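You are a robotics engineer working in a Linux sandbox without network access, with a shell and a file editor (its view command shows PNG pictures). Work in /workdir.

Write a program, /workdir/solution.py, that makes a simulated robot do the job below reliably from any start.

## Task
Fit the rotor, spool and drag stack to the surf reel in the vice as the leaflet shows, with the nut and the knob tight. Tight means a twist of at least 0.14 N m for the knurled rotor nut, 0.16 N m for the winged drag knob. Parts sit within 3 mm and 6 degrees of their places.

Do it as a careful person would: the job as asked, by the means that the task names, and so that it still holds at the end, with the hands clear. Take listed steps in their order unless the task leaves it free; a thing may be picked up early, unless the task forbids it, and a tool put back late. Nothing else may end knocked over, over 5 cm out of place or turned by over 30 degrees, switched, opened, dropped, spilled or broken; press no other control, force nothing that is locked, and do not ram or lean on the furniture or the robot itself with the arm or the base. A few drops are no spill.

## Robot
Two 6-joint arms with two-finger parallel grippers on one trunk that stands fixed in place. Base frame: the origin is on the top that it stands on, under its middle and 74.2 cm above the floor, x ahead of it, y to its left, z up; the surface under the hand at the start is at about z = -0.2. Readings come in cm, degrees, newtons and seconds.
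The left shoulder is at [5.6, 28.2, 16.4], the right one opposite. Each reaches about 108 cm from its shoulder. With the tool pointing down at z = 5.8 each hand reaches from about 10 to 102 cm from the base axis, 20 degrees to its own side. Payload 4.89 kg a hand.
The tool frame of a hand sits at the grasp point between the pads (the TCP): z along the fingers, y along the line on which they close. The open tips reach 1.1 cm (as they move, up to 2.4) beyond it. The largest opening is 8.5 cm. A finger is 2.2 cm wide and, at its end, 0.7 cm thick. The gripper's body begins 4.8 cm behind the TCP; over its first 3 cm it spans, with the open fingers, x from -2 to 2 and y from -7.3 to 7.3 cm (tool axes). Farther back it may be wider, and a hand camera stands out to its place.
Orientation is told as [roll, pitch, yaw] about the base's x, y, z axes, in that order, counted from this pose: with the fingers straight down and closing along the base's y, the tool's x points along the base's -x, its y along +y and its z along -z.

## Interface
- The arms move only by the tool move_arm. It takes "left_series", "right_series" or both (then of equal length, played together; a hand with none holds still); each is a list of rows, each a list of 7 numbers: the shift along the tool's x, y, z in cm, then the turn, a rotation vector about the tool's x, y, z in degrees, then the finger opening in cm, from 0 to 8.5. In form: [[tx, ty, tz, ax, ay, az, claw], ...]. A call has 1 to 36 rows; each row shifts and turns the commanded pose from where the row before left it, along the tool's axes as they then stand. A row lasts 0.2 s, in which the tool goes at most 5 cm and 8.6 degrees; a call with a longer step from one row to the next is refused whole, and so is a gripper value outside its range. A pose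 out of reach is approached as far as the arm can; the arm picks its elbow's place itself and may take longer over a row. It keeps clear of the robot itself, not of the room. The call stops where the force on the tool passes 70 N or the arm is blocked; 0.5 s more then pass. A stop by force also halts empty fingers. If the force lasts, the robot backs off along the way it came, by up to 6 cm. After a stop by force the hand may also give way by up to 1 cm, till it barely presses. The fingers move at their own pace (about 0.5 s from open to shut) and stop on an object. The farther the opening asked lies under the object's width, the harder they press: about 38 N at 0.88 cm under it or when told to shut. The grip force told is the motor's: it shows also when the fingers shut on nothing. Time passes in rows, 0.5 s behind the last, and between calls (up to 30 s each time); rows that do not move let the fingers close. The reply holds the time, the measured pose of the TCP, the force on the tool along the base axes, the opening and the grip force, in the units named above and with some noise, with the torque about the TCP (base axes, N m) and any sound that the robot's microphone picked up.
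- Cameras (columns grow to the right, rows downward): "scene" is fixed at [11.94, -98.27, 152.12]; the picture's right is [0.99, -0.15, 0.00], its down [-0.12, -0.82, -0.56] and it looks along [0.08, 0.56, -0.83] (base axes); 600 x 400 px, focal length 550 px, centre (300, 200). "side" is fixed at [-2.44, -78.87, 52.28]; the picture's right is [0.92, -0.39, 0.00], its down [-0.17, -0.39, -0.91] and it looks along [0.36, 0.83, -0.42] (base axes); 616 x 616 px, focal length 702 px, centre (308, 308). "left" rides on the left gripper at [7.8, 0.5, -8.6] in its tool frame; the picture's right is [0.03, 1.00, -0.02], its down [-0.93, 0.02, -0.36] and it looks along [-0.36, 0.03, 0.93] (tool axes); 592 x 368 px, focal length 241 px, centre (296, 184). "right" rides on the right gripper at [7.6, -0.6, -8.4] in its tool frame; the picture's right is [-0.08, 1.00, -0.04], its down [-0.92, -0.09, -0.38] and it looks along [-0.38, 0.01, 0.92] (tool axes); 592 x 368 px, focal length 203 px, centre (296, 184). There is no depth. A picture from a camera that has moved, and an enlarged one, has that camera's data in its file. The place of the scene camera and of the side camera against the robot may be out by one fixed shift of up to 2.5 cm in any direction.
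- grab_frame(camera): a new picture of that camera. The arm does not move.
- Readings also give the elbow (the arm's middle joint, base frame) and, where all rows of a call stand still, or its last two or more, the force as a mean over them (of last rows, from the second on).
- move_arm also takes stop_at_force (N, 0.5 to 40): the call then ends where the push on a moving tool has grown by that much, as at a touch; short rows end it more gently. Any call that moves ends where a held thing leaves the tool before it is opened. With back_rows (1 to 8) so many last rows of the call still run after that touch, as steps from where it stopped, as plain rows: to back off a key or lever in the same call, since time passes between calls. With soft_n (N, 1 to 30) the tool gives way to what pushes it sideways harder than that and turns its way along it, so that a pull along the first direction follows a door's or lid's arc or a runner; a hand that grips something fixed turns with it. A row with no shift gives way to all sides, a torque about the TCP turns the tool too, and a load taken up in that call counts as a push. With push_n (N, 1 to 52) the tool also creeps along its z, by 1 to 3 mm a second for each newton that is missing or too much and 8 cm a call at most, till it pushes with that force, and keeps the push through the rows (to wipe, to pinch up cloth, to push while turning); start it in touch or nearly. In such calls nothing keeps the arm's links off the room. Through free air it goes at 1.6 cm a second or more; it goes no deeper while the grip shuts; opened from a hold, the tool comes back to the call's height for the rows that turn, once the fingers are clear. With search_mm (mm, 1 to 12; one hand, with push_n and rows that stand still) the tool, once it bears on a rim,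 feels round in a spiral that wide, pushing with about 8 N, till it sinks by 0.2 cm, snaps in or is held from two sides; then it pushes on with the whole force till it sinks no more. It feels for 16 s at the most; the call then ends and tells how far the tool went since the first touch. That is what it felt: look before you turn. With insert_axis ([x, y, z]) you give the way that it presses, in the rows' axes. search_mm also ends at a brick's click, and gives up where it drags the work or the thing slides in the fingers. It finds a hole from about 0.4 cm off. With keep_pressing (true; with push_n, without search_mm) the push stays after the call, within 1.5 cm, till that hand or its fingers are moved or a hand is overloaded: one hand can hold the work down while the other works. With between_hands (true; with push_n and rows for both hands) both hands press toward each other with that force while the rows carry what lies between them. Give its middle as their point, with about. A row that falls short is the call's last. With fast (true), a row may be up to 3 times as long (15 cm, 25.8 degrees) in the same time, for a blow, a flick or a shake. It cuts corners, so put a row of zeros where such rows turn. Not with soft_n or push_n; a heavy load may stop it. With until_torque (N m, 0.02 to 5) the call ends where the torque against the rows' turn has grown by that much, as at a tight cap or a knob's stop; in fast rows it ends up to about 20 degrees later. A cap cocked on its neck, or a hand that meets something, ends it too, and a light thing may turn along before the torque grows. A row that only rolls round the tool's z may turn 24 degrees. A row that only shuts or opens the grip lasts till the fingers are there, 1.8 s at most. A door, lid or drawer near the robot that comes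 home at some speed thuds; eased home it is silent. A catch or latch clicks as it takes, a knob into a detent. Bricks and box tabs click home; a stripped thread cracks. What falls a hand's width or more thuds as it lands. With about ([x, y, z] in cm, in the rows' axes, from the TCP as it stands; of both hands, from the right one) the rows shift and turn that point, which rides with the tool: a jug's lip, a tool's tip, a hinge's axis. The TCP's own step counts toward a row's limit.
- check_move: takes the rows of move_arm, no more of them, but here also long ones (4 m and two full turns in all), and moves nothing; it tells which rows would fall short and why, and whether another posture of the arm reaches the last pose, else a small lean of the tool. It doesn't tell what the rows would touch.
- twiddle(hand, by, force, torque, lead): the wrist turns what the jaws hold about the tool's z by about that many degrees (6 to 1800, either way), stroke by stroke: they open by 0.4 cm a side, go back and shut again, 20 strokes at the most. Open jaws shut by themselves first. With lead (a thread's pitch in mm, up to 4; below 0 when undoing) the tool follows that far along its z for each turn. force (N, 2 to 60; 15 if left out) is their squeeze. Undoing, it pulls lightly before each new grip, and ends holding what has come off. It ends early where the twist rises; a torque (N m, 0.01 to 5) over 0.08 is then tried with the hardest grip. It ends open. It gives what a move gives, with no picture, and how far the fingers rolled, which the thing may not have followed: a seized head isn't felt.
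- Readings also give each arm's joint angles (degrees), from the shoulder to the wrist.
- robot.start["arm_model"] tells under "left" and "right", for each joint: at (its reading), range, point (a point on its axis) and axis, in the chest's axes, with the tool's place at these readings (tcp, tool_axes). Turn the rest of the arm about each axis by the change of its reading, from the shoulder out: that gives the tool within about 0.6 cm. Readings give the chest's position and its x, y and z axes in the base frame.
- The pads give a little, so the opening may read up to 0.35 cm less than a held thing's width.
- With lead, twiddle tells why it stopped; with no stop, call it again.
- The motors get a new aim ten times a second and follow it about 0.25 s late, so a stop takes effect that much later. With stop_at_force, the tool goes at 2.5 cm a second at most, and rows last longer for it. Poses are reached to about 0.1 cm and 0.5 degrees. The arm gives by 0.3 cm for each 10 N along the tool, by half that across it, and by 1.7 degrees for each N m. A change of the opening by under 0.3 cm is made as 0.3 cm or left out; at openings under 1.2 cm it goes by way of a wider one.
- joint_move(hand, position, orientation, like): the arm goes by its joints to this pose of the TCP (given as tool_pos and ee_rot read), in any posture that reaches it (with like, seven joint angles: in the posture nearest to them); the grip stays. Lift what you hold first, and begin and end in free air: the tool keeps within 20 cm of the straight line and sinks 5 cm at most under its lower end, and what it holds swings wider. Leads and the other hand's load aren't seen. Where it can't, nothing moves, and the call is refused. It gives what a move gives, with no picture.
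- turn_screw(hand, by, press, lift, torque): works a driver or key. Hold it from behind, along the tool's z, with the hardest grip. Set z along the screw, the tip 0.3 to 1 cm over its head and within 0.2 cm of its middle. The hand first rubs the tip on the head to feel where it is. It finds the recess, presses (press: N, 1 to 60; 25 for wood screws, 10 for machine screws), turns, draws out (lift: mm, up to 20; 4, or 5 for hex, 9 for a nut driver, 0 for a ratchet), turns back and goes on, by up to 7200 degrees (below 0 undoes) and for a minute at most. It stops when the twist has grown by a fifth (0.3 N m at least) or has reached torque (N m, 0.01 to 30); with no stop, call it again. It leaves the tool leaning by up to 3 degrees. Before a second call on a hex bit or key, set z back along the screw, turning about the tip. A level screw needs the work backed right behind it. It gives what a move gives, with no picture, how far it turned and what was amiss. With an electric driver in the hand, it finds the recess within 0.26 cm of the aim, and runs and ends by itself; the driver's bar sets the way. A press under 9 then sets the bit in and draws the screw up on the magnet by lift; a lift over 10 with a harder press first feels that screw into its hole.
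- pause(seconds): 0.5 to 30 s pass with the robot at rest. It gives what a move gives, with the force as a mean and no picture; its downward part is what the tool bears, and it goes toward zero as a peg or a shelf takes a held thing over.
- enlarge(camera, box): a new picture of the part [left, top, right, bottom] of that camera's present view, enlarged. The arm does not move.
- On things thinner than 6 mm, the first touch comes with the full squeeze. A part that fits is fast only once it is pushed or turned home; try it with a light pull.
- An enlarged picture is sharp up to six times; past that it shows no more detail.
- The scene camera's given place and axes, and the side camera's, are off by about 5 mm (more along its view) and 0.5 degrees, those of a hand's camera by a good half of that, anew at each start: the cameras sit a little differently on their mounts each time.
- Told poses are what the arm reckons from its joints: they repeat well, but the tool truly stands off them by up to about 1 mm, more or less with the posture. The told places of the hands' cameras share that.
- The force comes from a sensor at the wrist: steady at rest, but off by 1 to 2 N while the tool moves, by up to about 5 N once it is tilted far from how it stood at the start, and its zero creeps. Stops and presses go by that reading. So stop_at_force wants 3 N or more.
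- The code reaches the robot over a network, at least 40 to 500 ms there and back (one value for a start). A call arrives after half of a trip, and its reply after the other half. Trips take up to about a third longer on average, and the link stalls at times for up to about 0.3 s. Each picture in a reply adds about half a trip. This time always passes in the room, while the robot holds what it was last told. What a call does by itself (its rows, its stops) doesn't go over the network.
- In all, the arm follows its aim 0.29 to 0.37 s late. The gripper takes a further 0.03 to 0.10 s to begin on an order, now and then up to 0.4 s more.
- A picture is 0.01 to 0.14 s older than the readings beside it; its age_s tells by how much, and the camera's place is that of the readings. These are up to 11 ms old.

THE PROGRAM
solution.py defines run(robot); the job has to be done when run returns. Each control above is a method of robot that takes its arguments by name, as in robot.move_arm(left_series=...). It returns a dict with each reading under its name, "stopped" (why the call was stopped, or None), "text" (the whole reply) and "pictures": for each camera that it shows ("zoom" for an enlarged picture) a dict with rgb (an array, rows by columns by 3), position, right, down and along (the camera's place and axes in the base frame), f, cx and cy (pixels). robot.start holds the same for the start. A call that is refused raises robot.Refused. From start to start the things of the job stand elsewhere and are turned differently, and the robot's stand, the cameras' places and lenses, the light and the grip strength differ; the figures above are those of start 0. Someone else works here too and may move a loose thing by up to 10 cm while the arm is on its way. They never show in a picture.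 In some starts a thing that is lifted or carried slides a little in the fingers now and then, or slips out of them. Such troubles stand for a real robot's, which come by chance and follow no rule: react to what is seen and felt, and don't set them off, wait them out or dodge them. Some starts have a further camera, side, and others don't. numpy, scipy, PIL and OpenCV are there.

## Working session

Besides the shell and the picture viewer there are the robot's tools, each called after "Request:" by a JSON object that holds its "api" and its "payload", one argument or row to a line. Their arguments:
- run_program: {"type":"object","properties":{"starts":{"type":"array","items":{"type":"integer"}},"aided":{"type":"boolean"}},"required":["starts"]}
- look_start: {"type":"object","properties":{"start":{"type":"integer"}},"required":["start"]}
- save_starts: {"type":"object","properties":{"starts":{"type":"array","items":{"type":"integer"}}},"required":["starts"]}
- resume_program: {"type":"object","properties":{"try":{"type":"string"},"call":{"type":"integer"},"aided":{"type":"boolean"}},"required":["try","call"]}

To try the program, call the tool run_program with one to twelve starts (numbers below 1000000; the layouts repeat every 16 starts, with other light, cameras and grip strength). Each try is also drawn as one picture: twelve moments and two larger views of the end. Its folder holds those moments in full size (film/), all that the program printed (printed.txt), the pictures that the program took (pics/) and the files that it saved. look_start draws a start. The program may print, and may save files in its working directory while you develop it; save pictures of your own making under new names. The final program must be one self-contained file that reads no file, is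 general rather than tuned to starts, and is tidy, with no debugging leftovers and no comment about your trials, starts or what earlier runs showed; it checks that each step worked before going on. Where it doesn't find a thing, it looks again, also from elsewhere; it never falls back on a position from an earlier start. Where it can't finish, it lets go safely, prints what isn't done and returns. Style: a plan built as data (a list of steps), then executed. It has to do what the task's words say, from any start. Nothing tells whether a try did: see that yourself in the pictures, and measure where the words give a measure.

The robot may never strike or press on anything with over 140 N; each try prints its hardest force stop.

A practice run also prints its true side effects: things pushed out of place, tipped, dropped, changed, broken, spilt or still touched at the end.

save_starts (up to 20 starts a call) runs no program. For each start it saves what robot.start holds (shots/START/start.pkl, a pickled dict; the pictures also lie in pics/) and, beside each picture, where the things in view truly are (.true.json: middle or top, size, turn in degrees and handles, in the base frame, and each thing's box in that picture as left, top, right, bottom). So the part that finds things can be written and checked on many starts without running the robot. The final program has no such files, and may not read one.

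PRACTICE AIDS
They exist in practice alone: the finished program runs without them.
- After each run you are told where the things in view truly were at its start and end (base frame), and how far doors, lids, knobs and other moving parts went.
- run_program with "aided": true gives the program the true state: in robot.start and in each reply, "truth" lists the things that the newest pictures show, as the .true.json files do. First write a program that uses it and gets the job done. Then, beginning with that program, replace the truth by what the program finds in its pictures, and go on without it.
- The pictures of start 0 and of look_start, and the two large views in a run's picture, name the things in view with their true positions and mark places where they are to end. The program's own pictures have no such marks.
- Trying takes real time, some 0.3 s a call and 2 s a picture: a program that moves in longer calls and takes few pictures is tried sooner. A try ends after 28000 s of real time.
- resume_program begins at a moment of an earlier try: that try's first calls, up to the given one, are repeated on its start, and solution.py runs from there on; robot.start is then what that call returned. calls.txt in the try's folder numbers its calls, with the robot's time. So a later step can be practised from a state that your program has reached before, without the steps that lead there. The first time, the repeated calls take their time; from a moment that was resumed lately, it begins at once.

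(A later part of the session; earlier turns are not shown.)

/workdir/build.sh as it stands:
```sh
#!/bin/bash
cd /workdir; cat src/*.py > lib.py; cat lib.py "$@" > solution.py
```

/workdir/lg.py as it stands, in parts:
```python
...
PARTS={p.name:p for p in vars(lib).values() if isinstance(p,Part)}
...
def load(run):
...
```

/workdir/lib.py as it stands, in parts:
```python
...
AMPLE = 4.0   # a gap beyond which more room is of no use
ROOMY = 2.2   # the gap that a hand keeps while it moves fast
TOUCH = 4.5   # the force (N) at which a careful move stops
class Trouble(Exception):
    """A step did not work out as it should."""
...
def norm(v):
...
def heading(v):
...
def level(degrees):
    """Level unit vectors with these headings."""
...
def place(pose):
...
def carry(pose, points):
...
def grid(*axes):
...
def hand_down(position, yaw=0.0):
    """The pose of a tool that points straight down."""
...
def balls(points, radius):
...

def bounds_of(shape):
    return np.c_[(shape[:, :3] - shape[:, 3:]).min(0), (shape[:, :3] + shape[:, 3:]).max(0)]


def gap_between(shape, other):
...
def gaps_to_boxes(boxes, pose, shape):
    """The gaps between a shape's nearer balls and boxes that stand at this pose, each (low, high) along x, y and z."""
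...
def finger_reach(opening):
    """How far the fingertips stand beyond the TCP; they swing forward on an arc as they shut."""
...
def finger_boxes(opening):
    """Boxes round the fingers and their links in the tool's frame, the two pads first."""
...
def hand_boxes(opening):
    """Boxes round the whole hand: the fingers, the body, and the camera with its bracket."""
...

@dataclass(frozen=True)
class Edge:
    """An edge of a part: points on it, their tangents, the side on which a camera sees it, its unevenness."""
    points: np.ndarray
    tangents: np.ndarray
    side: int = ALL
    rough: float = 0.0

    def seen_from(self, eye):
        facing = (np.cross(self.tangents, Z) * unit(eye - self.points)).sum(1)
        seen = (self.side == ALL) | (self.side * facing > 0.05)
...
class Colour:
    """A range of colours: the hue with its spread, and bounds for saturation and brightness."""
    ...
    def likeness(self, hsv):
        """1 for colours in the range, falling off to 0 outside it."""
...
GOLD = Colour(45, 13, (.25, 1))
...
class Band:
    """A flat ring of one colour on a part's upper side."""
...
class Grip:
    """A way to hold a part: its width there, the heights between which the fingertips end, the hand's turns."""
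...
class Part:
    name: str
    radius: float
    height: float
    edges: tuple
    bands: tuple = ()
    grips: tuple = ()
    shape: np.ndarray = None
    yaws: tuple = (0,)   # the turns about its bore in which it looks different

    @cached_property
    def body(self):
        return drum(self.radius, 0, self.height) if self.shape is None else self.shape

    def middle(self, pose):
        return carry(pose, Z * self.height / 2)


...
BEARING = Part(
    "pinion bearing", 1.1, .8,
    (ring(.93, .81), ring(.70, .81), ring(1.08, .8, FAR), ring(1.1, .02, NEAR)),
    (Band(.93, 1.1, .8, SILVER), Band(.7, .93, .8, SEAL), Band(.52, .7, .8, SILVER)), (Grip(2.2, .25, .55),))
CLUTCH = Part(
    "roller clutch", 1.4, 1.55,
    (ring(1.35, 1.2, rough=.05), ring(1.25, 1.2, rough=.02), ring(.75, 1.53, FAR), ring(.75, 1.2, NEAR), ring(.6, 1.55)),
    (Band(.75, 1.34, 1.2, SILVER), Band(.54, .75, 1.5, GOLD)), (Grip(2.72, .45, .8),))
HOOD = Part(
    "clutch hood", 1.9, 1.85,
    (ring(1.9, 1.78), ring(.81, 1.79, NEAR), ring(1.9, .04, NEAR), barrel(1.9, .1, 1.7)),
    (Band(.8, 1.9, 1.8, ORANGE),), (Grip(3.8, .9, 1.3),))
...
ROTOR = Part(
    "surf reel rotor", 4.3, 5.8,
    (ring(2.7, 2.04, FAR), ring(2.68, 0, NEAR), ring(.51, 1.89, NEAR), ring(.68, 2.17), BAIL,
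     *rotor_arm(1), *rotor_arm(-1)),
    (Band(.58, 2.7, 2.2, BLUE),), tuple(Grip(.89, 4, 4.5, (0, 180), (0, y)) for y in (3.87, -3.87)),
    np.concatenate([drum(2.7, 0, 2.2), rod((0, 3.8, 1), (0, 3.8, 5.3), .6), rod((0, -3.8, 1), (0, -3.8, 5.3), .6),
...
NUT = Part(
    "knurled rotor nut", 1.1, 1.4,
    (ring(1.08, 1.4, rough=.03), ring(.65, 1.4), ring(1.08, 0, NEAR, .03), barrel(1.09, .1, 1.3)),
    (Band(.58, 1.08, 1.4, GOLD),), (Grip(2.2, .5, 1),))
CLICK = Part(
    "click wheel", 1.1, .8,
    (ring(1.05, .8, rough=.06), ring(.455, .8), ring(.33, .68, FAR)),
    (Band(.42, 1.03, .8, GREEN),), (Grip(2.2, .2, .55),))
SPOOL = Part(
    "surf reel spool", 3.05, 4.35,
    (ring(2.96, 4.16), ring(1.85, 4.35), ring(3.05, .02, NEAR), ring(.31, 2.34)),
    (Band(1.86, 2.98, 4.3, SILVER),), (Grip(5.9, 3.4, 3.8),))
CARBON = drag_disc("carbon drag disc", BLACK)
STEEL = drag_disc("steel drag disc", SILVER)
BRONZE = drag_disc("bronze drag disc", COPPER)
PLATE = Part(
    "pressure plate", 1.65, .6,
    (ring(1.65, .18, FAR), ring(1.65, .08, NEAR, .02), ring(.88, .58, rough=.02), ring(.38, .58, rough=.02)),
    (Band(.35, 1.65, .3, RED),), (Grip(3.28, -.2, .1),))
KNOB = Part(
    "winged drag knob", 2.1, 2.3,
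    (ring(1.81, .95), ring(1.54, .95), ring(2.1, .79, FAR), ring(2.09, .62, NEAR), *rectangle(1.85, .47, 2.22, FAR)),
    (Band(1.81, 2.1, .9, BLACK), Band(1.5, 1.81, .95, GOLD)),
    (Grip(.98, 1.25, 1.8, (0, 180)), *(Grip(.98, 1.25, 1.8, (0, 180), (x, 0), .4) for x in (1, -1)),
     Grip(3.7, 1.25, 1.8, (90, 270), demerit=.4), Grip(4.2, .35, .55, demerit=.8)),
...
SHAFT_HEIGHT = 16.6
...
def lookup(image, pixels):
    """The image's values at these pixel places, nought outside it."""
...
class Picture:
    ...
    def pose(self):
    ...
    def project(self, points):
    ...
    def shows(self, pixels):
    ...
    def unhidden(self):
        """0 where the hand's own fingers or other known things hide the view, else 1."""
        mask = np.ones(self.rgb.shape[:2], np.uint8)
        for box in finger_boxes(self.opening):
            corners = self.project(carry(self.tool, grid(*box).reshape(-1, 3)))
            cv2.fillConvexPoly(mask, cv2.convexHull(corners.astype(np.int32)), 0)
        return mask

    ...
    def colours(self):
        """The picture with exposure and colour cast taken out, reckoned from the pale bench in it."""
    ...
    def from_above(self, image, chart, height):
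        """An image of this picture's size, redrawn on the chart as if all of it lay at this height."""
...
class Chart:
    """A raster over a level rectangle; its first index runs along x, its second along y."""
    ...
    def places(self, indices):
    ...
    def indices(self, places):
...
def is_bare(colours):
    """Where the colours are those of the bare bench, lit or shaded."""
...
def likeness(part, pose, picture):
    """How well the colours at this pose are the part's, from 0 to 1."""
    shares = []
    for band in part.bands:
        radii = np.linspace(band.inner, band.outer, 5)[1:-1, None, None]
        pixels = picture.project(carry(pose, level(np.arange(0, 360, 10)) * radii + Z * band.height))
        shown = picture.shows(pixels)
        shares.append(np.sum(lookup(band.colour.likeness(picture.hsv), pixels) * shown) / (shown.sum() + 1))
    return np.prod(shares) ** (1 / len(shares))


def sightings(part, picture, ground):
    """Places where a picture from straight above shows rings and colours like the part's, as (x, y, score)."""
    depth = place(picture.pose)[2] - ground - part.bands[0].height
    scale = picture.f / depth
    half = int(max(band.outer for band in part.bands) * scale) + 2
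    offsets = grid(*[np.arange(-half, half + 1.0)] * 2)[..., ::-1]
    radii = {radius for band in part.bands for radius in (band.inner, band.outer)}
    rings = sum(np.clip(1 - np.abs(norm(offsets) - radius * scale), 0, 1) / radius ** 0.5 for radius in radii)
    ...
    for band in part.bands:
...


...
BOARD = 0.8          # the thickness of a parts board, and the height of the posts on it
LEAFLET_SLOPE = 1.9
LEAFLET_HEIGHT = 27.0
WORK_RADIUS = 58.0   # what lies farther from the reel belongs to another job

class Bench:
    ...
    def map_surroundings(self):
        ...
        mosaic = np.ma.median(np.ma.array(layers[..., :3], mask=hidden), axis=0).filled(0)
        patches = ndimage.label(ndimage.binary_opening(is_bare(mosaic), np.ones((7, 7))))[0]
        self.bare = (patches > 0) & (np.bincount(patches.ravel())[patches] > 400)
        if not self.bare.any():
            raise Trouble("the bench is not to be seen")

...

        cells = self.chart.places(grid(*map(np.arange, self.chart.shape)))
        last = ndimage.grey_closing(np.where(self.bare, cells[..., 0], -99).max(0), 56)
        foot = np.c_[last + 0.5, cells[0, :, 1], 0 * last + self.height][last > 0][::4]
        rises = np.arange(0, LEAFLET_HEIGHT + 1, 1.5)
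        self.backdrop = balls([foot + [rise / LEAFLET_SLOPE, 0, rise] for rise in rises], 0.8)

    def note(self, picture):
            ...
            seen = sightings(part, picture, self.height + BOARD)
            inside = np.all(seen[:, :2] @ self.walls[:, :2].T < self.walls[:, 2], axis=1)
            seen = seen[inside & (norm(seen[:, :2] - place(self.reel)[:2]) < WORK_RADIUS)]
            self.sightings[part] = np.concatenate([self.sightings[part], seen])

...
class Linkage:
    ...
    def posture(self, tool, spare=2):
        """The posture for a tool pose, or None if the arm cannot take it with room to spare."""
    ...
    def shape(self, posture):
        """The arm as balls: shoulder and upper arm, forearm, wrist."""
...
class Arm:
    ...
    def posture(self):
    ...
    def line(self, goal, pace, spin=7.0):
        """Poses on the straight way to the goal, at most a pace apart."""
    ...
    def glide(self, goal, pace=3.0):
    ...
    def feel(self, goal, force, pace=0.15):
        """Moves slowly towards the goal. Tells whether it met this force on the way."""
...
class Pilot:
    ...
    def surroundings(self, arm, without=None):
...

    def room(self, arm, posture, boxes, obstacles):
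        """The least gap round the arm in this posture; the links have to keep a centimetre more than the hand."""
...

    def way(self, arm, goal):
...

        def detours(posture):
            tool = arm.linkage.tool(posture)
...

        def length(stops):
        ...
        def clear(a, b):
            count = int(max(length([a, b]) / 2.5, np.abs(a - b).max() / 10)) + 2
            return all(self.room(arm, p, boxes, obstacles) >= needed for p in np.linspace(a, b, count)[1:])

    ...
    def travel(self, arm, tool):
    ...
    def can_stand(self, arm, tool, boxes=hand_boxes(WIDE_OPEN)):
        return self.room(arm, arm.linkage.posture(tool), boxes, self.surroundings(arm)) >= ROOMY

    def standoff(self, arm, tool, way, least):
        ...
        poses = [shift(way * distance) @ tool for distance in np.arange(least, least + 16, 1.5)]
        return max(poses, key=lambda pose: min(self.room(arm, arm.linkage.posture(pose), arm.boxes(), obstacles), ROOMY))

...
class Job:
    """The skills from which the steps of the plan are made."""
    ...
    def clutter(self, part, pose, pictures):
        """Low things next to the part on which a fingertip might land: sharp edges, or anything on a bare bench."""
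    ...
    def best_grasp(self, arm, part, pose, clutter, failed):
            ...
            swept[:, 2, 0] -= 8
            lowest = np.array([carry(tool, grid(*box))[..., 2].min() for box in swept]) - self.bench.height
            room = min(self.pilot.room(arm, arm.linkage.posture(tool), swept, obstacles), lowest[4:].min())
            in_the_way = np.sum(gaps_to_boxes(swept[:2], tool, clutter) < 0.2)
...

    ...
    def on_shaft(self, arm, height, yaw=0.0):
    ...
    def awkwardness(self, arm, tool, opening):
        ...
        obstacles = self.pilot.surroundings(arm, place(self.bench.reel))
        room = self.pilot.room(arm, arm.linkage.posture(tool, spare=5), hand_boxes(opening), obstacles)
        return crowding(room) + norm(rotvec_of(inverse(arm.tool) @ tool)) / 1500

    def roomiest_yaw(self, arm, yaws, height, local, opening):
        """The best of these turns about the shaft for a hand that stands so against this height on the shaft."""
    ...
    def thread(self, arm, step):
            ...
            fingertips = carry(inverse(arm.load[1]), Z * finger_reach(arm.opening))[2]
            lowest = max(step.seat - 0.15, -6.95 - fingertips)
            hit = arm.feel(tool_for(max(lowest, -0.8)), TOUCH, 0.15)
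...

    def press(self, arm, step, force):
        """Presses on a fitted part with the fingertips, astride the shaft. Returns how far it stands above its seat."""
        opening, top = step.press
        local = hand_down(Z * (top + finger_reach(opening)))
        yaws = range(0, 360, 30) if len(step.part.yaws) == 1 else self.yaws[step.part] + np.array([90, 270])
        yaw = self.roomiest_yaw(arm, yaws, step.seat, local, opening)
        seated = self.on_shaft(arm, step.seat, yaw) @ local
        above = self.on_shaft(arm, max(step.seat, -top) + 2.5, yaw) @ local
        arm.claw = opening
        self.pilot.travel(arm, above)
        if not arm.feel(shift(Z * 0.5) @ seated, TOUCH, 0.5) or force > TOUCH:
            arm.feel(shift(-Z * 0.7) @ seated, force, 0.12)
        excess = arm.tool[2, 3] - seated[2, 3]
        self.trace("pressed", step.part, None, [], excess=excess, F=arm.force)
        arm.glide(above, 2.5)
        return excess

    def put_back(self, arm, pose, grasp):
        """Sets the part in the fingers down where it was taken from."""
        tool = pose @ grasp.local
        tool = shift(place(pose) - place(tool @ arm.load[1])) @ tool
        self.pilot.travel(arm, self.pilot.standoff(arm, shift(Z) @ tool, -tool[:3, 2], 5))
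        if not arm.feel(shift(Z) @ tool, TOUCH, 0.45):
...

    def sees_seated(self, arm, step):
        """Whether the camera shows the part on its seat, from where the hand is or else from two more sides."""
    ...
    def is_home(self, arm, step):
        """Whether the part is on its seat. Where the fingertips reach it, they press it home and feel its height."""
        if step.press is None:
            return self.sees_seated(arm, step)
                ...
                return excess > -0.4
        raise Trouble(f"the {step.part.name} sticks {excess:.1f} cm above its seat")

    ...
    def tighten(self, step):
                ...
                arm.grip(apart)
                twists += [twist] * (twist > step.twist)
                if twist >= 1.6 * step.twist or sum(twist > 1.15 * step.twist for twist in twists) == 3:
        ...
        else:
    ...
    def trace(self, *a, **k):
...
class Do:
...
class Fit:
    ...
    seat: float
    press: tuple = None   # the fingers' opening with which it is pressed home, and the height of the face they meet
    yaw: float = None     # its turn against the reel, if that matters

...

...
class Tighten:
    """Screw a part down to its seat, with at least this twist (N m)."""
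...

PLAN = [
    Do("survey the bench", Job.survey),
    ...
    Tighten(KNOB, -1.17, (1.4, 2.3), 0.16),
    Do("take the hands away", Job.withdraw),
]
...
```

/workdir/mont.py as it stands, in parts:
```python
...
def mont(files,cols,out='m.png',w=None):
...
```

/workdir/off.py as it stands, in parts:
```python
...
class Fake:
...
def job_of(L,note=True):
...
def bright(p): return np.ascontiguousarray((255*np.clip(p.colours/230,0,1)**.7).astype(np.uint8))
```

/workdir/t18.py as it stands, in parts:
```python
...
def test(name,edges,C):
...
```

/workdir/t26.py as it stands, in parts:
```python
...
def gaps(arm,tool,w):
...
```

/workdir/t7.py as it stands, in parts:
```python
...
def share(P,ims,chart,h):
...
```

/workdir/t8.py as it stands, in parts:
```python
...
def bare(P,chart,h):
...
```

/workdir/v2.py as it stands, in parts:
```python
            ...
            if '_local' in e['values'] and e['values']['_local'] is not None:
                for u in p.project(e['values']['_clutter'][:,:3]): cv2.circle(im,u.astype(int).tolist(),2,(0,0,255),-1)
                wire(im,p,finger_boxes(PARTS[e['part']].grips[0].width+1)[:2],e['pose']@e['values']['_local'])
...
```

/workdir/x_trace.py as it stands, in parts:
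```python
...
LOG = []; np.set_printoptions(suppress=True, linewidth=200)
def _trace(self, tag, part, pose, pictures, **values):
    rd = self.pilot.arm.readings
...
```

```bash
cd /workdir && cat > ed.py <<'EOF'
class F:
    def __init__(s,n): import glob; s.n=(glob.glob(f'src/{n}*')+[n])[0]; s.s=open(s.n).read()
    def __enter__(s): return s
    def __exit__(s,*a):
        if a[0] is None: open(s.n,'w').write(s.s)
    def rep(s,old,new):
        assert s.s.count(old)==1,(s.s.count(old),old); s.s=s.s.replace(old,new)
    def cut(s,a,b,new=''):
        i=s.s.index(a); j=s.s.index(b,i) if b else len(s.s); s.s=s.s[:i]+new+s.s[j:]
EOF
python - <<'EOF'
from ed import F
with F('f') as f:
    f.cut("    def room(self","        def detours",'''    def gaps(self, arm, posture, boxes, obstacles):
        """The gaps round the arm in this posture; its links have to keep more distance than the hand.

        They are: hand to the low things on the bench, hand to obstacles, hand to the arm's own base,
        wrist to that base, links to obstacles, and anything to the walls.
        """
        if posture is None:
            return np.full(6, -np.inf)
        tool = arm.linkage.tool(posture)
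        upper, fore, wrist = arm.linkage.shape(posture)
        own, links = np.concatenate([upper, arm.linkage.foot]), np.concatenate([upper, fore, wrist])
        outermost = np.concatenate([links, balls(carry(tool, corners_of(boxes)), 0)])
        to_walls = self.bench.walls[:, 2] - outermost[:, :2] @ self.bench.walls[:, :2].T - outermost[:, 3:]
        return np.array([np.min(outermost[:, 2] - outermost[:, 3]) - self.bench.height - LOW_THINGS,
                         *(gaps_to_boxes(boxes, tool, shape).min(initial=AMPLE) for shape in (obstacles, own)),
                         gap_between(swollen(wrist, 3.3), own), gap_between(swollen(links, 1), obstacles),
                         to_walls.min(initial=AMPLE) - 1])

    def room(self, arm, tool, boxes, obstacles, low=False):
        """The least gap round the arm with its tool at this pose. A hand that works low down is let near the bench."""
        return self.gaps(arm, arm.linkage.posture(tool), boxes, obstacles)[int(low):].min()

    def way(self, arm, goal):
        """Postures that lead to the goal, as directly as the room allows."""
        obstacles, boxes, start = self.surroundings(arm), arm.boxes(), arm.posture
        ends = [(end, self.gaps(arm, end, boxes, obstacles) - 0.3) for end in (start, goal)]

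        def roomy(posture):
            """A gap that is narrow at an end may stay so, except that the hand has to get away from things."""
            allowed = np.min([gaps + (np.arange(6) < 2) * 0.15 * length([posture, end]) for end, gaps in ends], axis=0)
            return np.all(self.gaps(arm, posture, boxes, obstacles) >= np.minimum(allowed, ROOMY))

''')
    f.rep('''np.abs(a - b).max() / 10)) + 2
            return all(self.room(arm, p, boxes, obstacles) >= needed for p in np.linspace(a, b, count)[1:])''','''np.abs(a - b).max() / 8)) + 2
            return all(map(roomy, np.linspace(a, b, count)[1:]))''')
    f.rep("self.room(arm, arm.linkage.posture(tool), boxes, self.surroundings(arm))","self.room(arm, tool, boxes, self.surroundings(arm))")
    f.rep("self.room(arm, arm.linkage.posture(pose), arm.boxes(), obstacles)","self.room(arm, pose, arm.boxes(), obstacles)")
with F('b1') as f:
    f.rep("def bounds_of",'''def swollen(shape, margin):
    return shape + [0, 0, 0, margin]


def corners_of(boxes):
    return boxes[:, np.arange(3), grid(*[(0, 1)] * 3).reshape(-1, 3)]


def bounds_of''')
with F('c') as f:
    f.rep('''        for box in finger_boxes(self.opening):
            corners = self.project(carry(self.tool, grid(*box).reshape(-1, 3)))
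''','''        for corners in self.project(carry(self.tool, corners_of(finger_boxes(self.opening)))):
''')
with F('b2') as f:
    f.rep("SEAL = ","PALE = Colour(saturation=(0, .2))\nSEAL = ")
    f.rep("(Band(.58, 1.08, 1.4, GOLD),), (Grip(2.2, .5, 1),))","(Band(.58, 1.08, 1.4, GOLD),), (Grip(2.2, .5, 1),), beside=(Band(1.65, 2.15, 1, PALE),))")
    f.rep("    yaws: tuple = (0,)   # the turns about its bore in which it looks different\n","    yaws: tuple = (0,)   # the turns about its bore in which it looks different\n    beside: tuple = ()   # bands of the ground round it, which tell it from the middle of a larger thing\n")
with F('c') as f:
    f.rep("    shares = []\n    for band in part.bands:","    shares = []\n    for band in part.bands + part.beside:")
with F('d') as f:
    f.rep("WORK_RADIUS = 58.0   # what lies farther from the reel belongs to another job","LOW_THINGS = 3.0     # the height of boards, posts and trays\nWORK_RADIUS = 54.0   # what lies farther from the reel belongs to another job, and may be as tall as the reel")
    f.cut("        patches = ndimage.label","        if not self.bare.any()",'''        logs = np.log(mosaic + 20)
        plain = is_bare(mosaic) & (norm(cv2.morphologyEx(logs, cv2.MORPH_GRADIENT, np.ones((4, 4)))) < 0.22)
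        labels = ndimage.label(ndimage.binary_erosion(plain, np.ones((4, 4))))[0]
        sizes = np.bincount(labels.ravel())[1:]
        patches = [labels == index + 1 for index in np.argsort(-sizes) if sizes[index] > 150]
        tints = [np.diff(np.median(logs[patch], axis=0)) for patch in patches]
        cores = sum((patch for patch, tint in zip(patches, tints) if norm(tint - tints[0]) < 0.03), 0 * labels)
        self.bare = ndimage.binary_dilation(cores, np.ones((7, 7))) & is_bare(mosaic)
''')
    f.rep('''        self.backdrop = balls([foot + [rise / LEAFLET_SLOPE, 0, rise] for rise in rises], 0.8)
''','''        leaflets = balls([foot + [rise / LEAFLET_SLOPE, 0, rise] for rise in rises], 0.8)

        covered = cells[::5, ::5][~self.bare[::5, ::5]]
        covered = covered[self.within_walls(covered, 3)]
        ahead, aside = ((covered - place(self.reel)[:2]) @ self.reel[:2, :2]).T
        foreign = covered[(np.abs(aside) > WORK_RADIUS) & (np.abs(ahead) < 10)]
        piles = [np.c_[foreign, np.full(len(foreign), self.height + rise)] for rise in np.arange(3, SHAFT_HEIGHT + 2, 3)]
        self.backdrop = np.concatenate([leaflets, balls(piles, 2)])

    def within_walls(self, places, margin=0.0):
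        return np.all(places[:, :2] @ self.walls[:, :2].T < self.walls[:, 2] - margin, axis=1)
''')
    f.rep('''            inside = np.all(seen[:, :2] @ self.walls[:, :2].T < self.walls[:, 2], axis=1)
            seen = seen[inside & ''','''            seen = seen[self.within_walls(seen) & ''')
with F('g') as f:
    f.rep("twists += [twist] * (twist > step.twist)","if twist > step.twist:\n                    twists.append(twist)")
    f.rep("np.array([carry(tool, grid(*box))[..., 2].min() for box in swept])","carry(tool, corners_of(swept))[..., 2].min(1)")
    f.rep("self.pilot.room(arm, arm.linkage.posture(tool), swept, obstacles)","self.pilot.room(arm, tool, swept, obstacles, low=True)")
    f.rep('''        room = self.pilot.room(arm, arm.linkage.posture(tool, spare=5), hand_boxes(opening), obstacles)
''','''        if arm.linkage.posture(tool, spare=5) is None:
            return np.inf
        room = self.pilot.room(arm, tool, hand_boxes(opening), obstacles)
''')
    f.cut("    def press(self","    def put_back",'''    def press(self, arm, step, force):
        """Presses on a fitted part with the fingertips, astride the shaft. Returns by how much they stop too high."""
        opening, face = step.press.opening, step.press.face
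        local = hand_down(Z * finger_reach(opening))
        expected = max(step.seat + face, step.press.deepest)
        yaws = range(0, 360, 30) if len(step.part.yaws) == 1 else self.yaws[step.part] + np.array([90, 270])
        yaw = self.roomiest_yaw(arm, yaws, expected, local, opening)

        def tool_for(height):
            return self.on_shaft(arm, max(height, step.press.deepest), yaw) @ local

        above = tool_for(max(expected, 0) + 2.5)
        arm.claw = opening
        self.pilot.travel(arm, above)
        if not arm.feel(tool_for(expected + 0.5), TOUCH, 0.5) or force > TOUCH:
            arm.feel(tool_for(expected - 0.5), force, 0.12)
        excess = arm.tool[2, 3] - tool_for(expected)[2, 3]
        self.trace("pressed", step.part, None, [], excess=excess, F=arm.force)
        arm.glide(above, 2.5)
        return excess

''')
    f.cut("        if step.press is None:","        raise Trouble(f\"the {step.part.name} sticks",'''        within_reach = step.seat + step.press.face > step.press.deepest
        if not within_reach and self.sees_seated(arm, step):
            return True
        for force in (10, 20, 35):
            excess = self.press(arm, step, force)
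            if excess < 0.22:
                return (within_reach and excess > -0.25) or self.sees_seated(arm, step)
''')
    f.rep("-6.95 - fingertips","DEEPEST - fingertips")
    f.rep("TILTS = ","DEEPEST = -6.95      # how far down the shaft the fingertips get before the palm meets its tip\nTILTS = ")
with F('h') as f:
    f.rep('''@dataclass(frozen=True)
class Fit:''','''@dataclass(frozen=True)
class Press:
    """How a part is pressed home: the fingers' opening, the height of the face they meet, how far down they get."""
    opening: float
    face: float
    deepest: float = DEEPEST


@dataclass(frozen=True)
class Fit:''')
    f.cut("    press: tuple = None","    yaw: float","    press: Press\n")
    f.rep("    yaw: float = None     #","    yaw: float = None   #")
    f.rep("    press: tuple\n","    press: Press\n")
    f.cut("PLAN = [","    Do(\"take the hands",'''INTO_THE_SPOOL = Press(1.1, 0.15, deepest=-1.4)
PLAN = [
    Do("survey the bench", Job.survey),
    Do("measure the reel", Job.measure_reel),
    Do("take stock of the parts", Job.take_stock),
    Fit(BEARING, -7.98, Press(1.5, 0.8)),
    Fit(CLUTCH, -7.15, Press(1.7, 1.2)),
    Fit(HOOD, -7.6, Press(1.7, 1.85)),
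    Fit(ROTOR, -7.33, Press(1.7, 2.15), yaw=0),
    Fit(NUT, -4.53, Press(1.4, 1.35)),
    Tighten(NUT, -5.15, Press(1.4, 1.35), twist=0.14),
    Fit(CLICK, -3.78, Press(1.2, 0.75)),
    Fit(SPOOL, -5.15, Press(4.0, 4.35)),
    Fit(CARBON, -2.58, INTO_THE_SPOOL),
    Fit(STEEL, -2.43, INTO_THE_SPOOL),
    Fit(CARBON, -2.28, INTO_THE_SPOOL),
    Fit(BRONZE, -2.13, INTO_THE_SPOOL),
    Fit(CARBON, -1.98, INTO_THE_SPOOL),
    Fit(PLATE, -1.8, Press(1.2, 0.6)),
    Fit(KNOB, -0.55, Press(1.4, 2.3)),
    Tighten(KNOB, -1.17, Press(1.4, 2.3), twist=0.16),
''')
EOF
./build.sh x_trace.py; grep -h "pressed" runs/021_start4/printed.txt | cut -c1-60
cat > t25.py <<'EOF'
from off import *
ims=[]
for f in sorted(glob.glob('runs/022*/log.pkl'))+['runs/019_start25/','runs/019_start13/','runs/021_start3/']:
    s=f.split('/')[1];L=load(s);j=job_of(L,False);b=j.bench;ch=b.chart
    im=np.ascontiguousarray(np.repeat(b.bare[...,None]*120,3,-1).astype(np.uint8))
    for q in b.backdrop[(b.backdrop[:,2]<b.height+3.1)]: cv2.circle(im,ch.indices(q)[::-1].tolist(),1,(255,0,0),-1)
    for w in b.walls:
        p0=w[:2]*w[2];d=np.array([-w[1],w[0]])*200
        cv2.line(im,ch.indices(p0-d)[::-1].tolist(),ch.indices(p0+d)[::-1].tolist(),(255,255,0),1)
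    im=np.ascontiguousarray(im[::-1,::-1]);cv2.putText(im,str(s),(4,14),0,.5,(255,255,255),1);ims.append(im)
    print(s,b.walls[:,2]-b.walls[:,:2]@place(L['reel'])[:2],round(heading(b.walls[1])-heading(b.reel[:3,0]),1),
      'nut',[(round(float(e['values']['support']),2),round(float(np.mean([likeness(NUT,e['pose'],p) for p in e['pictures']])),2)) for e in L['log'] if e['tag']=='inspect' and 'nut' in e['part']][:5])
mont(ims,5,w=340)
EOF
python t25.py
```

```text
  [20 c106 t174] pressed excess=-0.0 F=[-0.3  0.6  0.7]
  [29 c136 t232] pressed excess=-0.05 F=[-1.2 -2.2  8.4]
  [39 c167 t292] pressed excess=-0.15 F=[ 0.3 -0.4  0.6]
  [48 c198 t354] pressed excess=-0.12 F=[ 0.5 -0.4  1.5]
  [153 c491 t736] pressed excess=-0.12 F=[ 0.4 -1.1  1.6]
  [166 c539 t819] pressed excess=-0.09 F=[ 0.8 -1.   1. ]
  [210 c689 t1065] pressed excess=-0.01 F=[ 1.1 -0.8  1.8]
022_start32 [89.6  38.72 63.4 ] -6.7 nut [(0.91, 0.99), (0.98, 0.99)]
022_start33 [90.27 38.32 64.22] -6.6 nut []
022_start34 [96.27 43.35 60.64] 0.2 nut [(0.97, 0.99)]
022_start37 [115.91  42.58  60.  ] 1.1 nut [(0.8, 0.73), (0.78, 0.69), (0.78, 0.72), (0.76, 0.69), (0.78, 0.71)]
022_start38 [82.9  35.36 39.49] -0.3 nut [(0.99, 0.99)]
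022_start39 [92.56 42.2  61.18] -1.3 nut []
022_start40 [90.41 43.82 60.44] 0.3 nut [(0.97, 0.99)]
022_start42 [94.8  43.43 61.36] 0.1 nut [(0.97, 0.99)]
022_start43 [84.61 43.04 60.46] -0.7 nut [(0.96, 0.99)]
022_start44 [89.78 42.86 60.43] 0.1 nut [(0.97, 0.99)]
022_start46 [89.35 43.3  60.26] 0.4 nut [(0.71, 0.73), (0.97, 0.99)]
022_start47 [87.84 38.95 60.26] -0.0 nut [(0.98, 0.99)]
019_start25 [123.13  42.96  60.28] 1.3 nut [(0.96, 0.99)]
019_start13 [97.46 43.23 60.3 ] 0.7 nut [(0.96, 0.99)]
021_start3 [88.77 42.68 60.73] -1.0 nut [(0.97, 0.99)]
```

View /workdir/m.png

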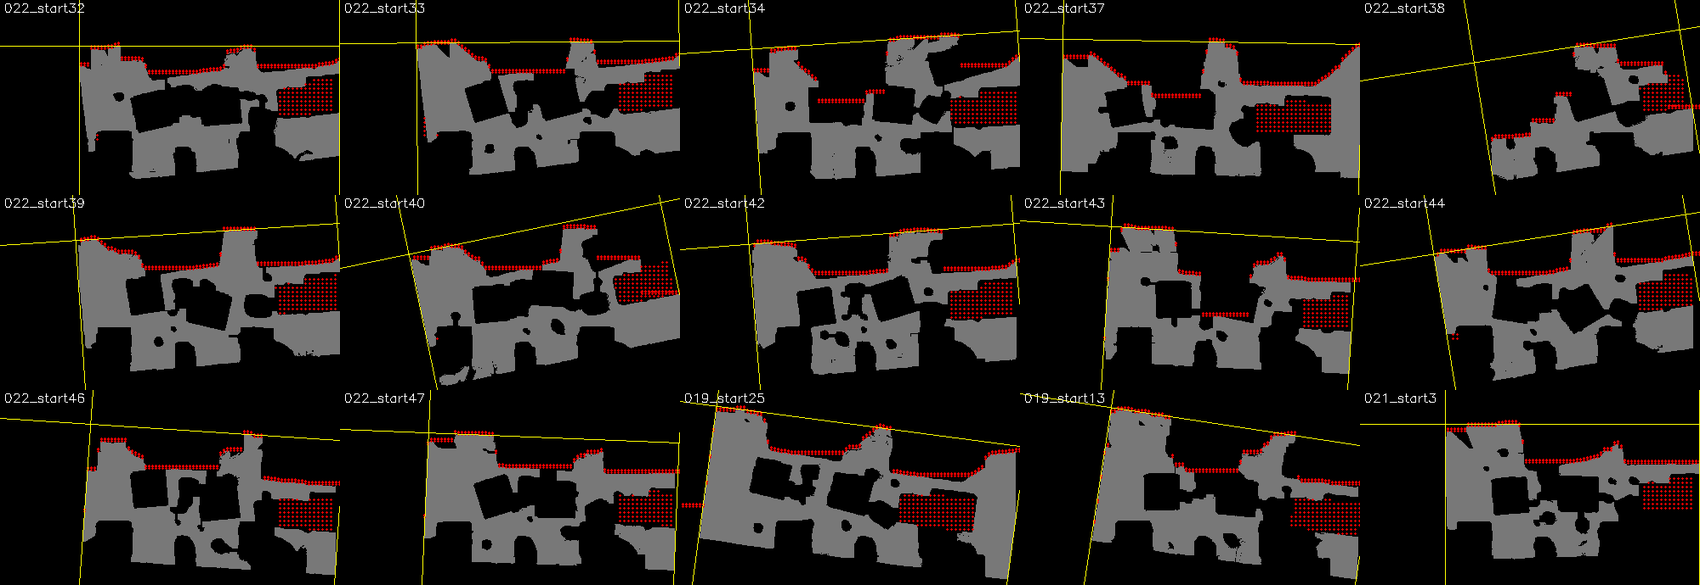

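```bash
cd /workdir && python - <<'EOF'
from ed import F
with F('d') as f:
    f.cut("        logs = np.log(mosaic + 20)","        last = ndimage",'''        patches = ndimage.label(ndimage.binary_opening(is_bare(mosaic), np.ones((6, 6))))[0]
        self.bare = (patches > 0) & (np.bincount(patches.ravel())[patches] > 300)
        if not self.bare.any():
            raise Trouble("the bench is not to be seen")
        cells = self.chart.places(grid(*map(np.arange, self.chart.shape)))
        self.find_walls(cells[self.bare], mosaic[self.bare])

''')
    f.rep("        foot = np.c_[last + 0.5,","        foot = np.c_[np.maximum(last + 0.5, self.reel[0, 3] + 18),")
    f.rep("    def within_walls",'''    def find_walls(self, places, colours):
        """The bench ends where its pale surface does, or where that takes on the other tint of a wall."""
        tints = np.log(colours[:, 1] / colours[:, 0])
        alike = np.abs(tints - np.median(tints)) < 0.025
        outward = level(heading(self.reel[:3, 0]) + np.array([-90, 0, 90]))[:, :2]
        ends = []
        for distances in outward @ places.T:
            strips = (distances - distances.min()).astype(int)
            ends.append(distances.min() + np.flatnonzero(np.bincount(strips, alike - 0.6) > 2).max(initial=0) + 0.5)
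        self.walls = np.c_[outward, ends]

    def within_walls''')
with F('b2') as f: f.rep("Band(1.65, 2.15, 1, PALE)","Band(1.55, 1.9, .8, PALE)")
EOF
./build.sh x_trace.py; python t25.py
```

```text
022_start32 [91.95 43.31 60.21] 0.0 nut [(0.91, 0.99), (0.98, 0.99)]
022_start33 [92.3  43.22 59.58] 0.0 nut []
022_start34 [95.56 43.08 67.39] 0.0 nut [(0.97, 0.99)]
022_start37 [116.25  43.02  59.9 ] 0.0 nut [(0.8, 0.61), (0.78, 0.58), (0.78, 0.57), (0.76, 0.69), (0.78, 0.57)]
022_start38 [83.11 43.03 60.17] 0.0 nut [(0.99, 0.99)]
022_start39 [92.6  42.78 80.55] 0.0 nut []
022_start40 [89.9  42.88 60.14] 0.0 nut [(0.97, 0.99)]
022_start42 [94.96 42.89 60.31] 0.0 nut [(0.97, 0.99)]
022_start43 [84.96 43.21 59.84] 0.0 nut [(0.96, 0.99)]
022_start44 [90.01 42.96 60.34] 0.0 nut [(0.97, 0.99)]
022_start46 [90.19 43.07 59.41] 0.0 nut [(0.71, 0.64), (0.97, 0.99)]
022_start47 [88.3  43.18 60.18] -0.0 nut [(0.98, 0.99)]
019_start25 [123.7   43.32  59.62] 0.0 nut [(0.96, 0.99)]
019_start13 [97.75 43.17 60.13] 0.0 nut [(0.96, 0.99)]
021_start3 [89.12 42.32 60.41] 0.0 nut [(0.97, 0.99)]
```

View /workdir/m.png

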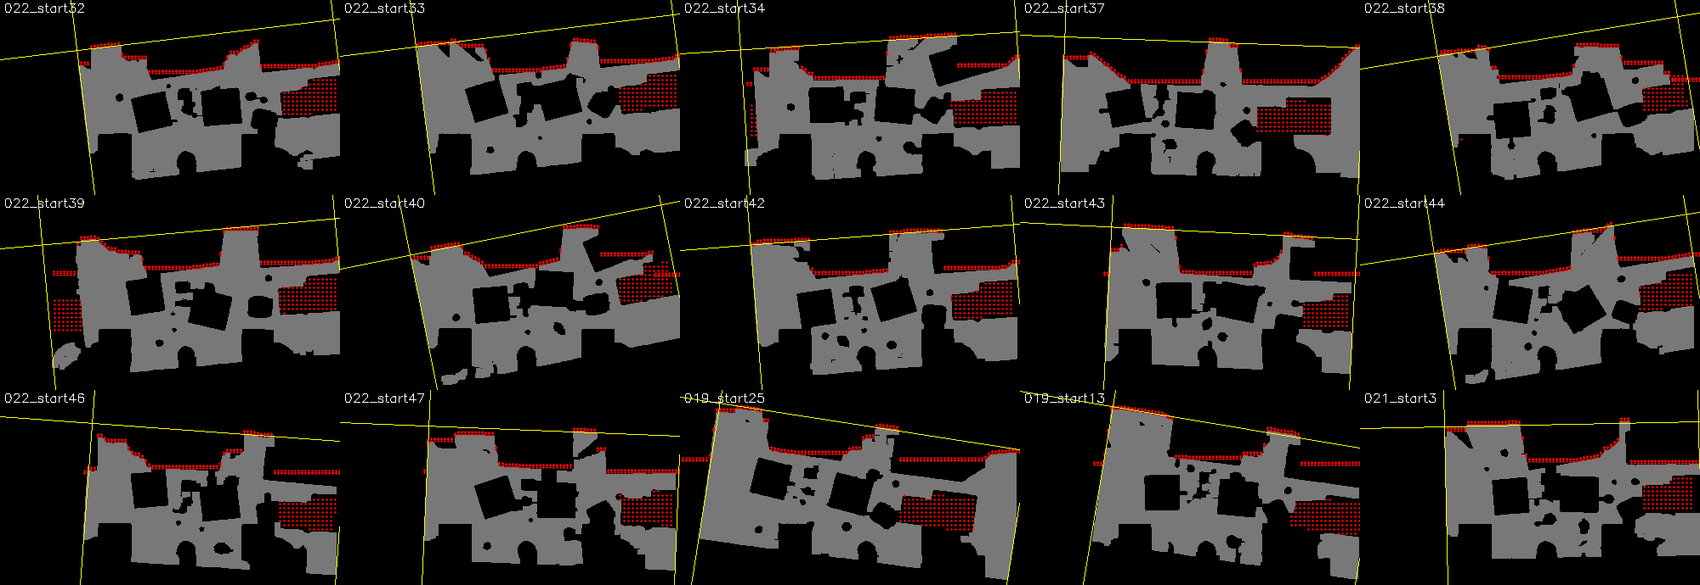

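```bash
cd /workdir && python - <<'EOF'
from ed import F
with F('d') as f:
    f.rep("        self.find_walls(cells[self.bare], mosaic[self.bare])","        before_the_arms = self.bare & (cells[..., 0] > 15)\n        self.find_walls(cells[before_the_arms], mosaic[before_the_arms])")
with F('c') as f:
    f.cut("    shares = []\n    for band in part.bands + part.beside","def sightings",'''    def share(band):
        radii = np.linspace(band.inner, band.outer, 5)[1:-1, None, None]
        pixels = picture.project(carry(pose, level(np.arange(0, 360, 10)) * radii + Z * band.height))
        shown = picture.shows(pixels)
        return np.sum(lookup(band.colour.likeness(picture.hsv), pixels) * shown) / (shown.sum() + 1)
    return np.prod([*map(share, part.bands)]) ** (1 / len(part.bands)) * np.prod([*map(share, part.beside)])


''')
EOF
./build.sh x_trace.py; python t25.py | cut -c1-120 | grep -E "34|37|39|46"
cat > st.py <<'EOF'
import re,glob,sys,collections,numpy as np
# statistics over printed.txt of runs: python st.py 022 023
D=collections.defaultdict(list)
for r in sys.argv[1:]:
  for f in sorted(glob.glob(f'runs/{r}*/printed.txt')):
    run=f.split('/')[1].replace('_start',':');buf=[]
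    for l in open(f):
        m=re.match(r' +\[(\d+) c\d+ t\d+\] (\w+) ?(.*)',l)
        if m: buf.append(m.groups())
        m=re.match(r'(?:Done:|Could not) (\w+) the .*?(\w+ drag disc|\w+)[.:]',l)
        if m:
            for i,tag,rest in buf:
                v=dict(re.findall(r'(\w+)=(-?[\d.]+)',rest));t=re.search(r'at \[ *(\S+) +(\S+) .*TRUE \[(\S+), (\S+)\]',rest)
                if tag in('inspect','hover','seated') and 'TRUE' in open(f).read() and (not t or np.hypot(float(t[1])-float(t[3]),float(t[2])-float(t[4]))>1.5): tag+='-FALSE'
                for k in('support','colour','excess','error','w'):
                    if k in v and tag not in('twist','stroke'): D[tag,k,m[2].split()[0][:6]+'T'*(m[1]=='tighten')].append((float(v[k]),run,i))
            buf=[]
for tag,k in dict.fromkeys(x[:2] for x in D):
    print(tag,k,' '.join(f"{p}:{min(v)[0]:g}..{max(v)[0]:g}".replace('0.','.') for (t,kk,p),v in D.items() if (t,kk)==(tag,k)))
EOF
python st.py 021 022
```

```text
022_start34 [95.89 42.72 59.39] 0.0 nut [(0.97, 0.98)]
022_start37 [115.25  43.01  59.79] 0.0 nut [(0.8, 0.38), (0.78, 0.34), (0.78, 0.33), (0.76, 0.48), (0.78, 0.32)]
022_start39 [92.84 42.39 59.55] 0.0 nut []
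022_start44 [90.01 43.04 59.34] 0.0 nut [(0.97, 0.98)]
022_start46 [86.19 43.32 59.72] 0.0 nut [(0.71, 0.41), (0.97, 0.98)]
inspect support bearin:.87..1 clutch:.89...99 hood:.83...98 rotor:.75...95 nut:.91...99 wheel:1..1 spool:.93...93 carbon:.89...94 steel:.95...95 bronze:.94...94 plate:.97...97 knob:.89...89
inspect colour bearin:.93...99 clutch:.88...99 hood:.98...99 rotor:.58...99 nut:.99...99 wheel:.99...99 spool:.99...99 carbon:.99...99 steel:.99...99 bronze:.99...99 plate:.99...99 knob:.83...83
hover support bearin:.96..1 clutch:.73..1 hood:.87...93 rotor:.7...92 nut:.87..1 wheel:.97...97 spool:.77...77 carbon:.93...96 steel:.81...81 bronze:.95...95 plate:.95...95 knob:.88...88
hover colour bearin:.96...99 clutch:.91...99 hood:.99...99 rotor:.94...99 nut:.99...99 wheel:.99...99 spool:.99...99 carbon:.99...99 steel:.99...99 bronze:.99...99 plate:.99...99 knob:.87...87
gripped w bearin:2.16..2.21 clutch:2.71..2.81 hood:3.75..3.81 rotor:...92 nut:2.15..2.21 wheel:2.15..2.15 spool:5.87..5.87 carbon:3.23..3.27 steel:3.27..3.27 bronze:3.23..3.23 plate:3.27..3.27 knob:.99...99
held support bearin:.63..1 clutch:.69..1 hood:.71...97 rotor:.46...91 nut:.46...99 wheel:.94...94 spool:.79...79 carbon:.85...87 steel:.8...8 bronze:.87...87 plate:.85...85 knob:.9...9
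held colour bearin:.56...99 clutch:.46...99 hood:.98...99 rotor:.83...99 nut:.6...99 wheel:.99...99 spool:.99...99 carbon:.99...99 steel:.99...99 bronze:.99...99 plate:.99...99 knob:.79...79
pressed excess clutch:-.07...12 hood:-.05...07 rotor:-.16..-.03 nut:-.13..-.02 wheel:-.12..-.12 spool:-.09..-.09 plate:-.01..-.01
slid support bearin:.99...99 rotor:.7...85 nut:.98...98
slid colour bearin:.94...94 rotor:.9...99 nut:.99...99
hover-FALSE support spool:.08...08 nut:.64...82 bearin:.58...58 hood:.02...02
hover-FALSE colour spool:.99...99 nut:.64...99 bearin:.4...4 hood:..0
inspect-FALSE support spool:.1...1 bearin:.49...71 nut:.71...8
inspect-FALSE colour spool:.94...94 bearin:...54 nut:.89...99
seated support bearin:.39..1
seated colour bearin:.21...87
aligned support rotor:.7...8
aligned error rotor:-.76...84
```

```bash
cd /workdir && grep -H "slid" runs/02[12]*/printed.txt | sed 's/runs.//;s/.printed.txt: *//;s/ at \[.*TRUE/ TRUE/' | tr -s ' ' | cut -c1-170; python - <<'EOF'
from ed import F
with F('g') as f:
    f.rep("if support < 0.5 or colour < 0.45 or not","if support < 0.6 or support * colour < 0.42 or not")
    f.cut("    def clutter(self","        places = chart.places(4",'''    def clutter(self, part, pose, pictures):
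        """Low things next to the part on which a fingertip might land: edges that stand up, or what covers the bench."""
        chart, top = Chart(place(pose) - part.radius - 2, place(pose) + part.radius + 2, 0.04), pose[2, 3] + BOARD

        def seen_by_all(test, height):
            return np.all([test(p.from_above(cv2.GaussianBlur(p.colours, (0, 0), 1), chart, height))
                           & ndimage.binary_erosion(p.from_above(p.unhidden, chart, height), iterations=8)
                           for p in pictures], axis=0)

        def edgy(flat):
            sharp = norm(cv2.Laplacian(cv2.GaussianBlur(np.log(flat + 20), (0, 0), 1), -1)) > 0.025
            return ndimage.binary_dilation(sharp, iterations=2)

        if pose[2, 3] < self.bench.height + 0.5:
            found = seen_by_all(lambda flat: edgy(flat) | ~is_bare(cv2.blur(flat, (5, 5))), top - 0.1)
        else:
            bench = seen_by_all(lambda flat: ndimage.binary_opening(is_bare(cv2.blur(flat, (5, 5))), iterations=8), top - 0.1)
            found = seen_by_all(edgy, top - 0.1) & ~ndimage.binary_dilation(bench, iterations=12)
''')
EOF
./build.sh x_trace.py; cat > t27.py <<'EOF'
from off import *
ims=[]
for f in sorted(glob.glob('runs/022*/log.pkl'))+['runs/019_start7/','runs/019_start14/']:
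    s=f.split('/')[1];L=load(s);j=Job(Fake(L['start']),[]);j.bench.height=L['height'];seen=set()
    for i,e in enumerate(L['log']):
        if e['tag']=='grasp' and .5<e['pose'][2,3]-L['height']<1.3 and e['part'] not in seen and 'rotor' not in e['part'][-5:]:
            seen.add(e['part']);cl=j.clutter(PARTS[e['part']],e['pose'],e['pictures'])
            if len(cl)+len(e['values']['_clutter'])>8:
                p=e['pictures'][0];im=bright(p)
                for u in p.project(e['values']['_clutter'][:,:3]): cv2.circle(im,u.astype(int).tolist(),3,(0,0,255),-1)
                for u in p.project(cl[:,:3]): cv2.circle(im,u.astype(int).tolist(),3,(255,0,0),-1)
                cv2.putText(im,s,(4,24),0,.8,(255,0,0),2);ims.append(im)
mont(ims,5,w=320)
EOF
python t27.py
```

```text
021_start4[7 c68 t108] slid support=0.99 colour=0.94 d=[-0.2 0.08 0.05] r=[ 0.86 -0.95 0.04] TRUE [29.7, -5.0] 17.2 tilt 1 yaw 163.0
022_start32[31 c151 t305] slid support=0.85 colour=0.99 d=[0.07 0.22 0.1 ] r=[-2.75 -0.07 0.96] TRUE [29.5, -0.3] 16.6 tilt 3 yaw -83.0
022_start37[32 c151 t291] slid support=0.8 colour=0.99 d=[0.07 0.35 0.04] r=[-3.37 -0.14 0.57] TRUE [28.6, 25.5] 17.2 tilt 4 yaw -92.0
022_start42[31 c149 t269] slid support=0.79 colour=0.99 d=[ 0.05 -0.29 0.22] r=[ 3.4 0.03 -0.2 ] TRUE [27.7, 4.9] 16.8 tilt 3 yaw -86.0
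022_start43[34 c166 t317] slid support=0.79 colour=0.99 d=[-0.07 0.32 0.21] r=[-3.45 -0.04 -0.07] TRUE [30.4, -1.6] 16.9 tilt 4 yaw -93.0
022_start44[41 c182 t371] slid support=0.98 colour=0.99 d=[0.13 0. 0.28] r=[0.14 1.3 0.13] TRUE [26.9, -0.3] 16.3 tilt 0 yaw 171.0
022_start47[31 c150 t259] slid support=0.7 colour=0.9 d=[-0.32 0.23 0.16] r=[-1.8 -0.04 1.64] TRUE [28.4, -0.8] 16.8 tilt 4 yaw -94.0Traceback (most recent call last):
  File "/workdir/t27.py", line 7, in <module>
    seen.add(e['part']);cl=j.clutter(PARTS[e['part']],e['pose'],e['pictures'])
                           ~~~~~~~~~^^^^^^^^^^^^^^^^^^^^^^^^^^^^^^^^^^^^^^^^^^
  File "/workdir/lib.py", line 1321, in clutter
    places = chart.places(4 * np.argwhere(found[::4, ::4]))
                                          ~~~~~^^^^^^^^^^
IndexError: invalid index to scalar variable.
```

View /workdir/m.png

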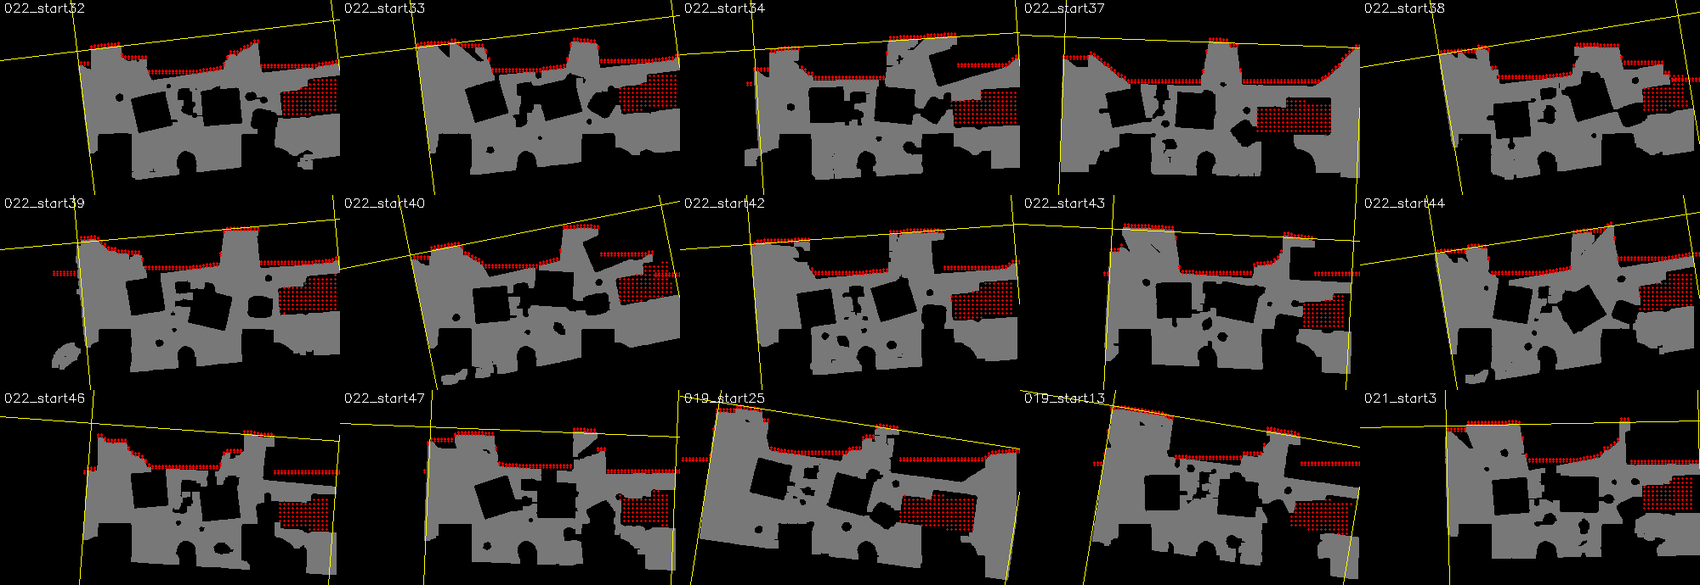

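```bash
cd /workdir && sed -i "s/            seen.add(e\['part'\]);/            e['pictures']=e['pictures'] or L['log'][i-1]['pictures'];seen.add(e['part']);/" t27.py && python t27.py
```

```text
(no output)
```

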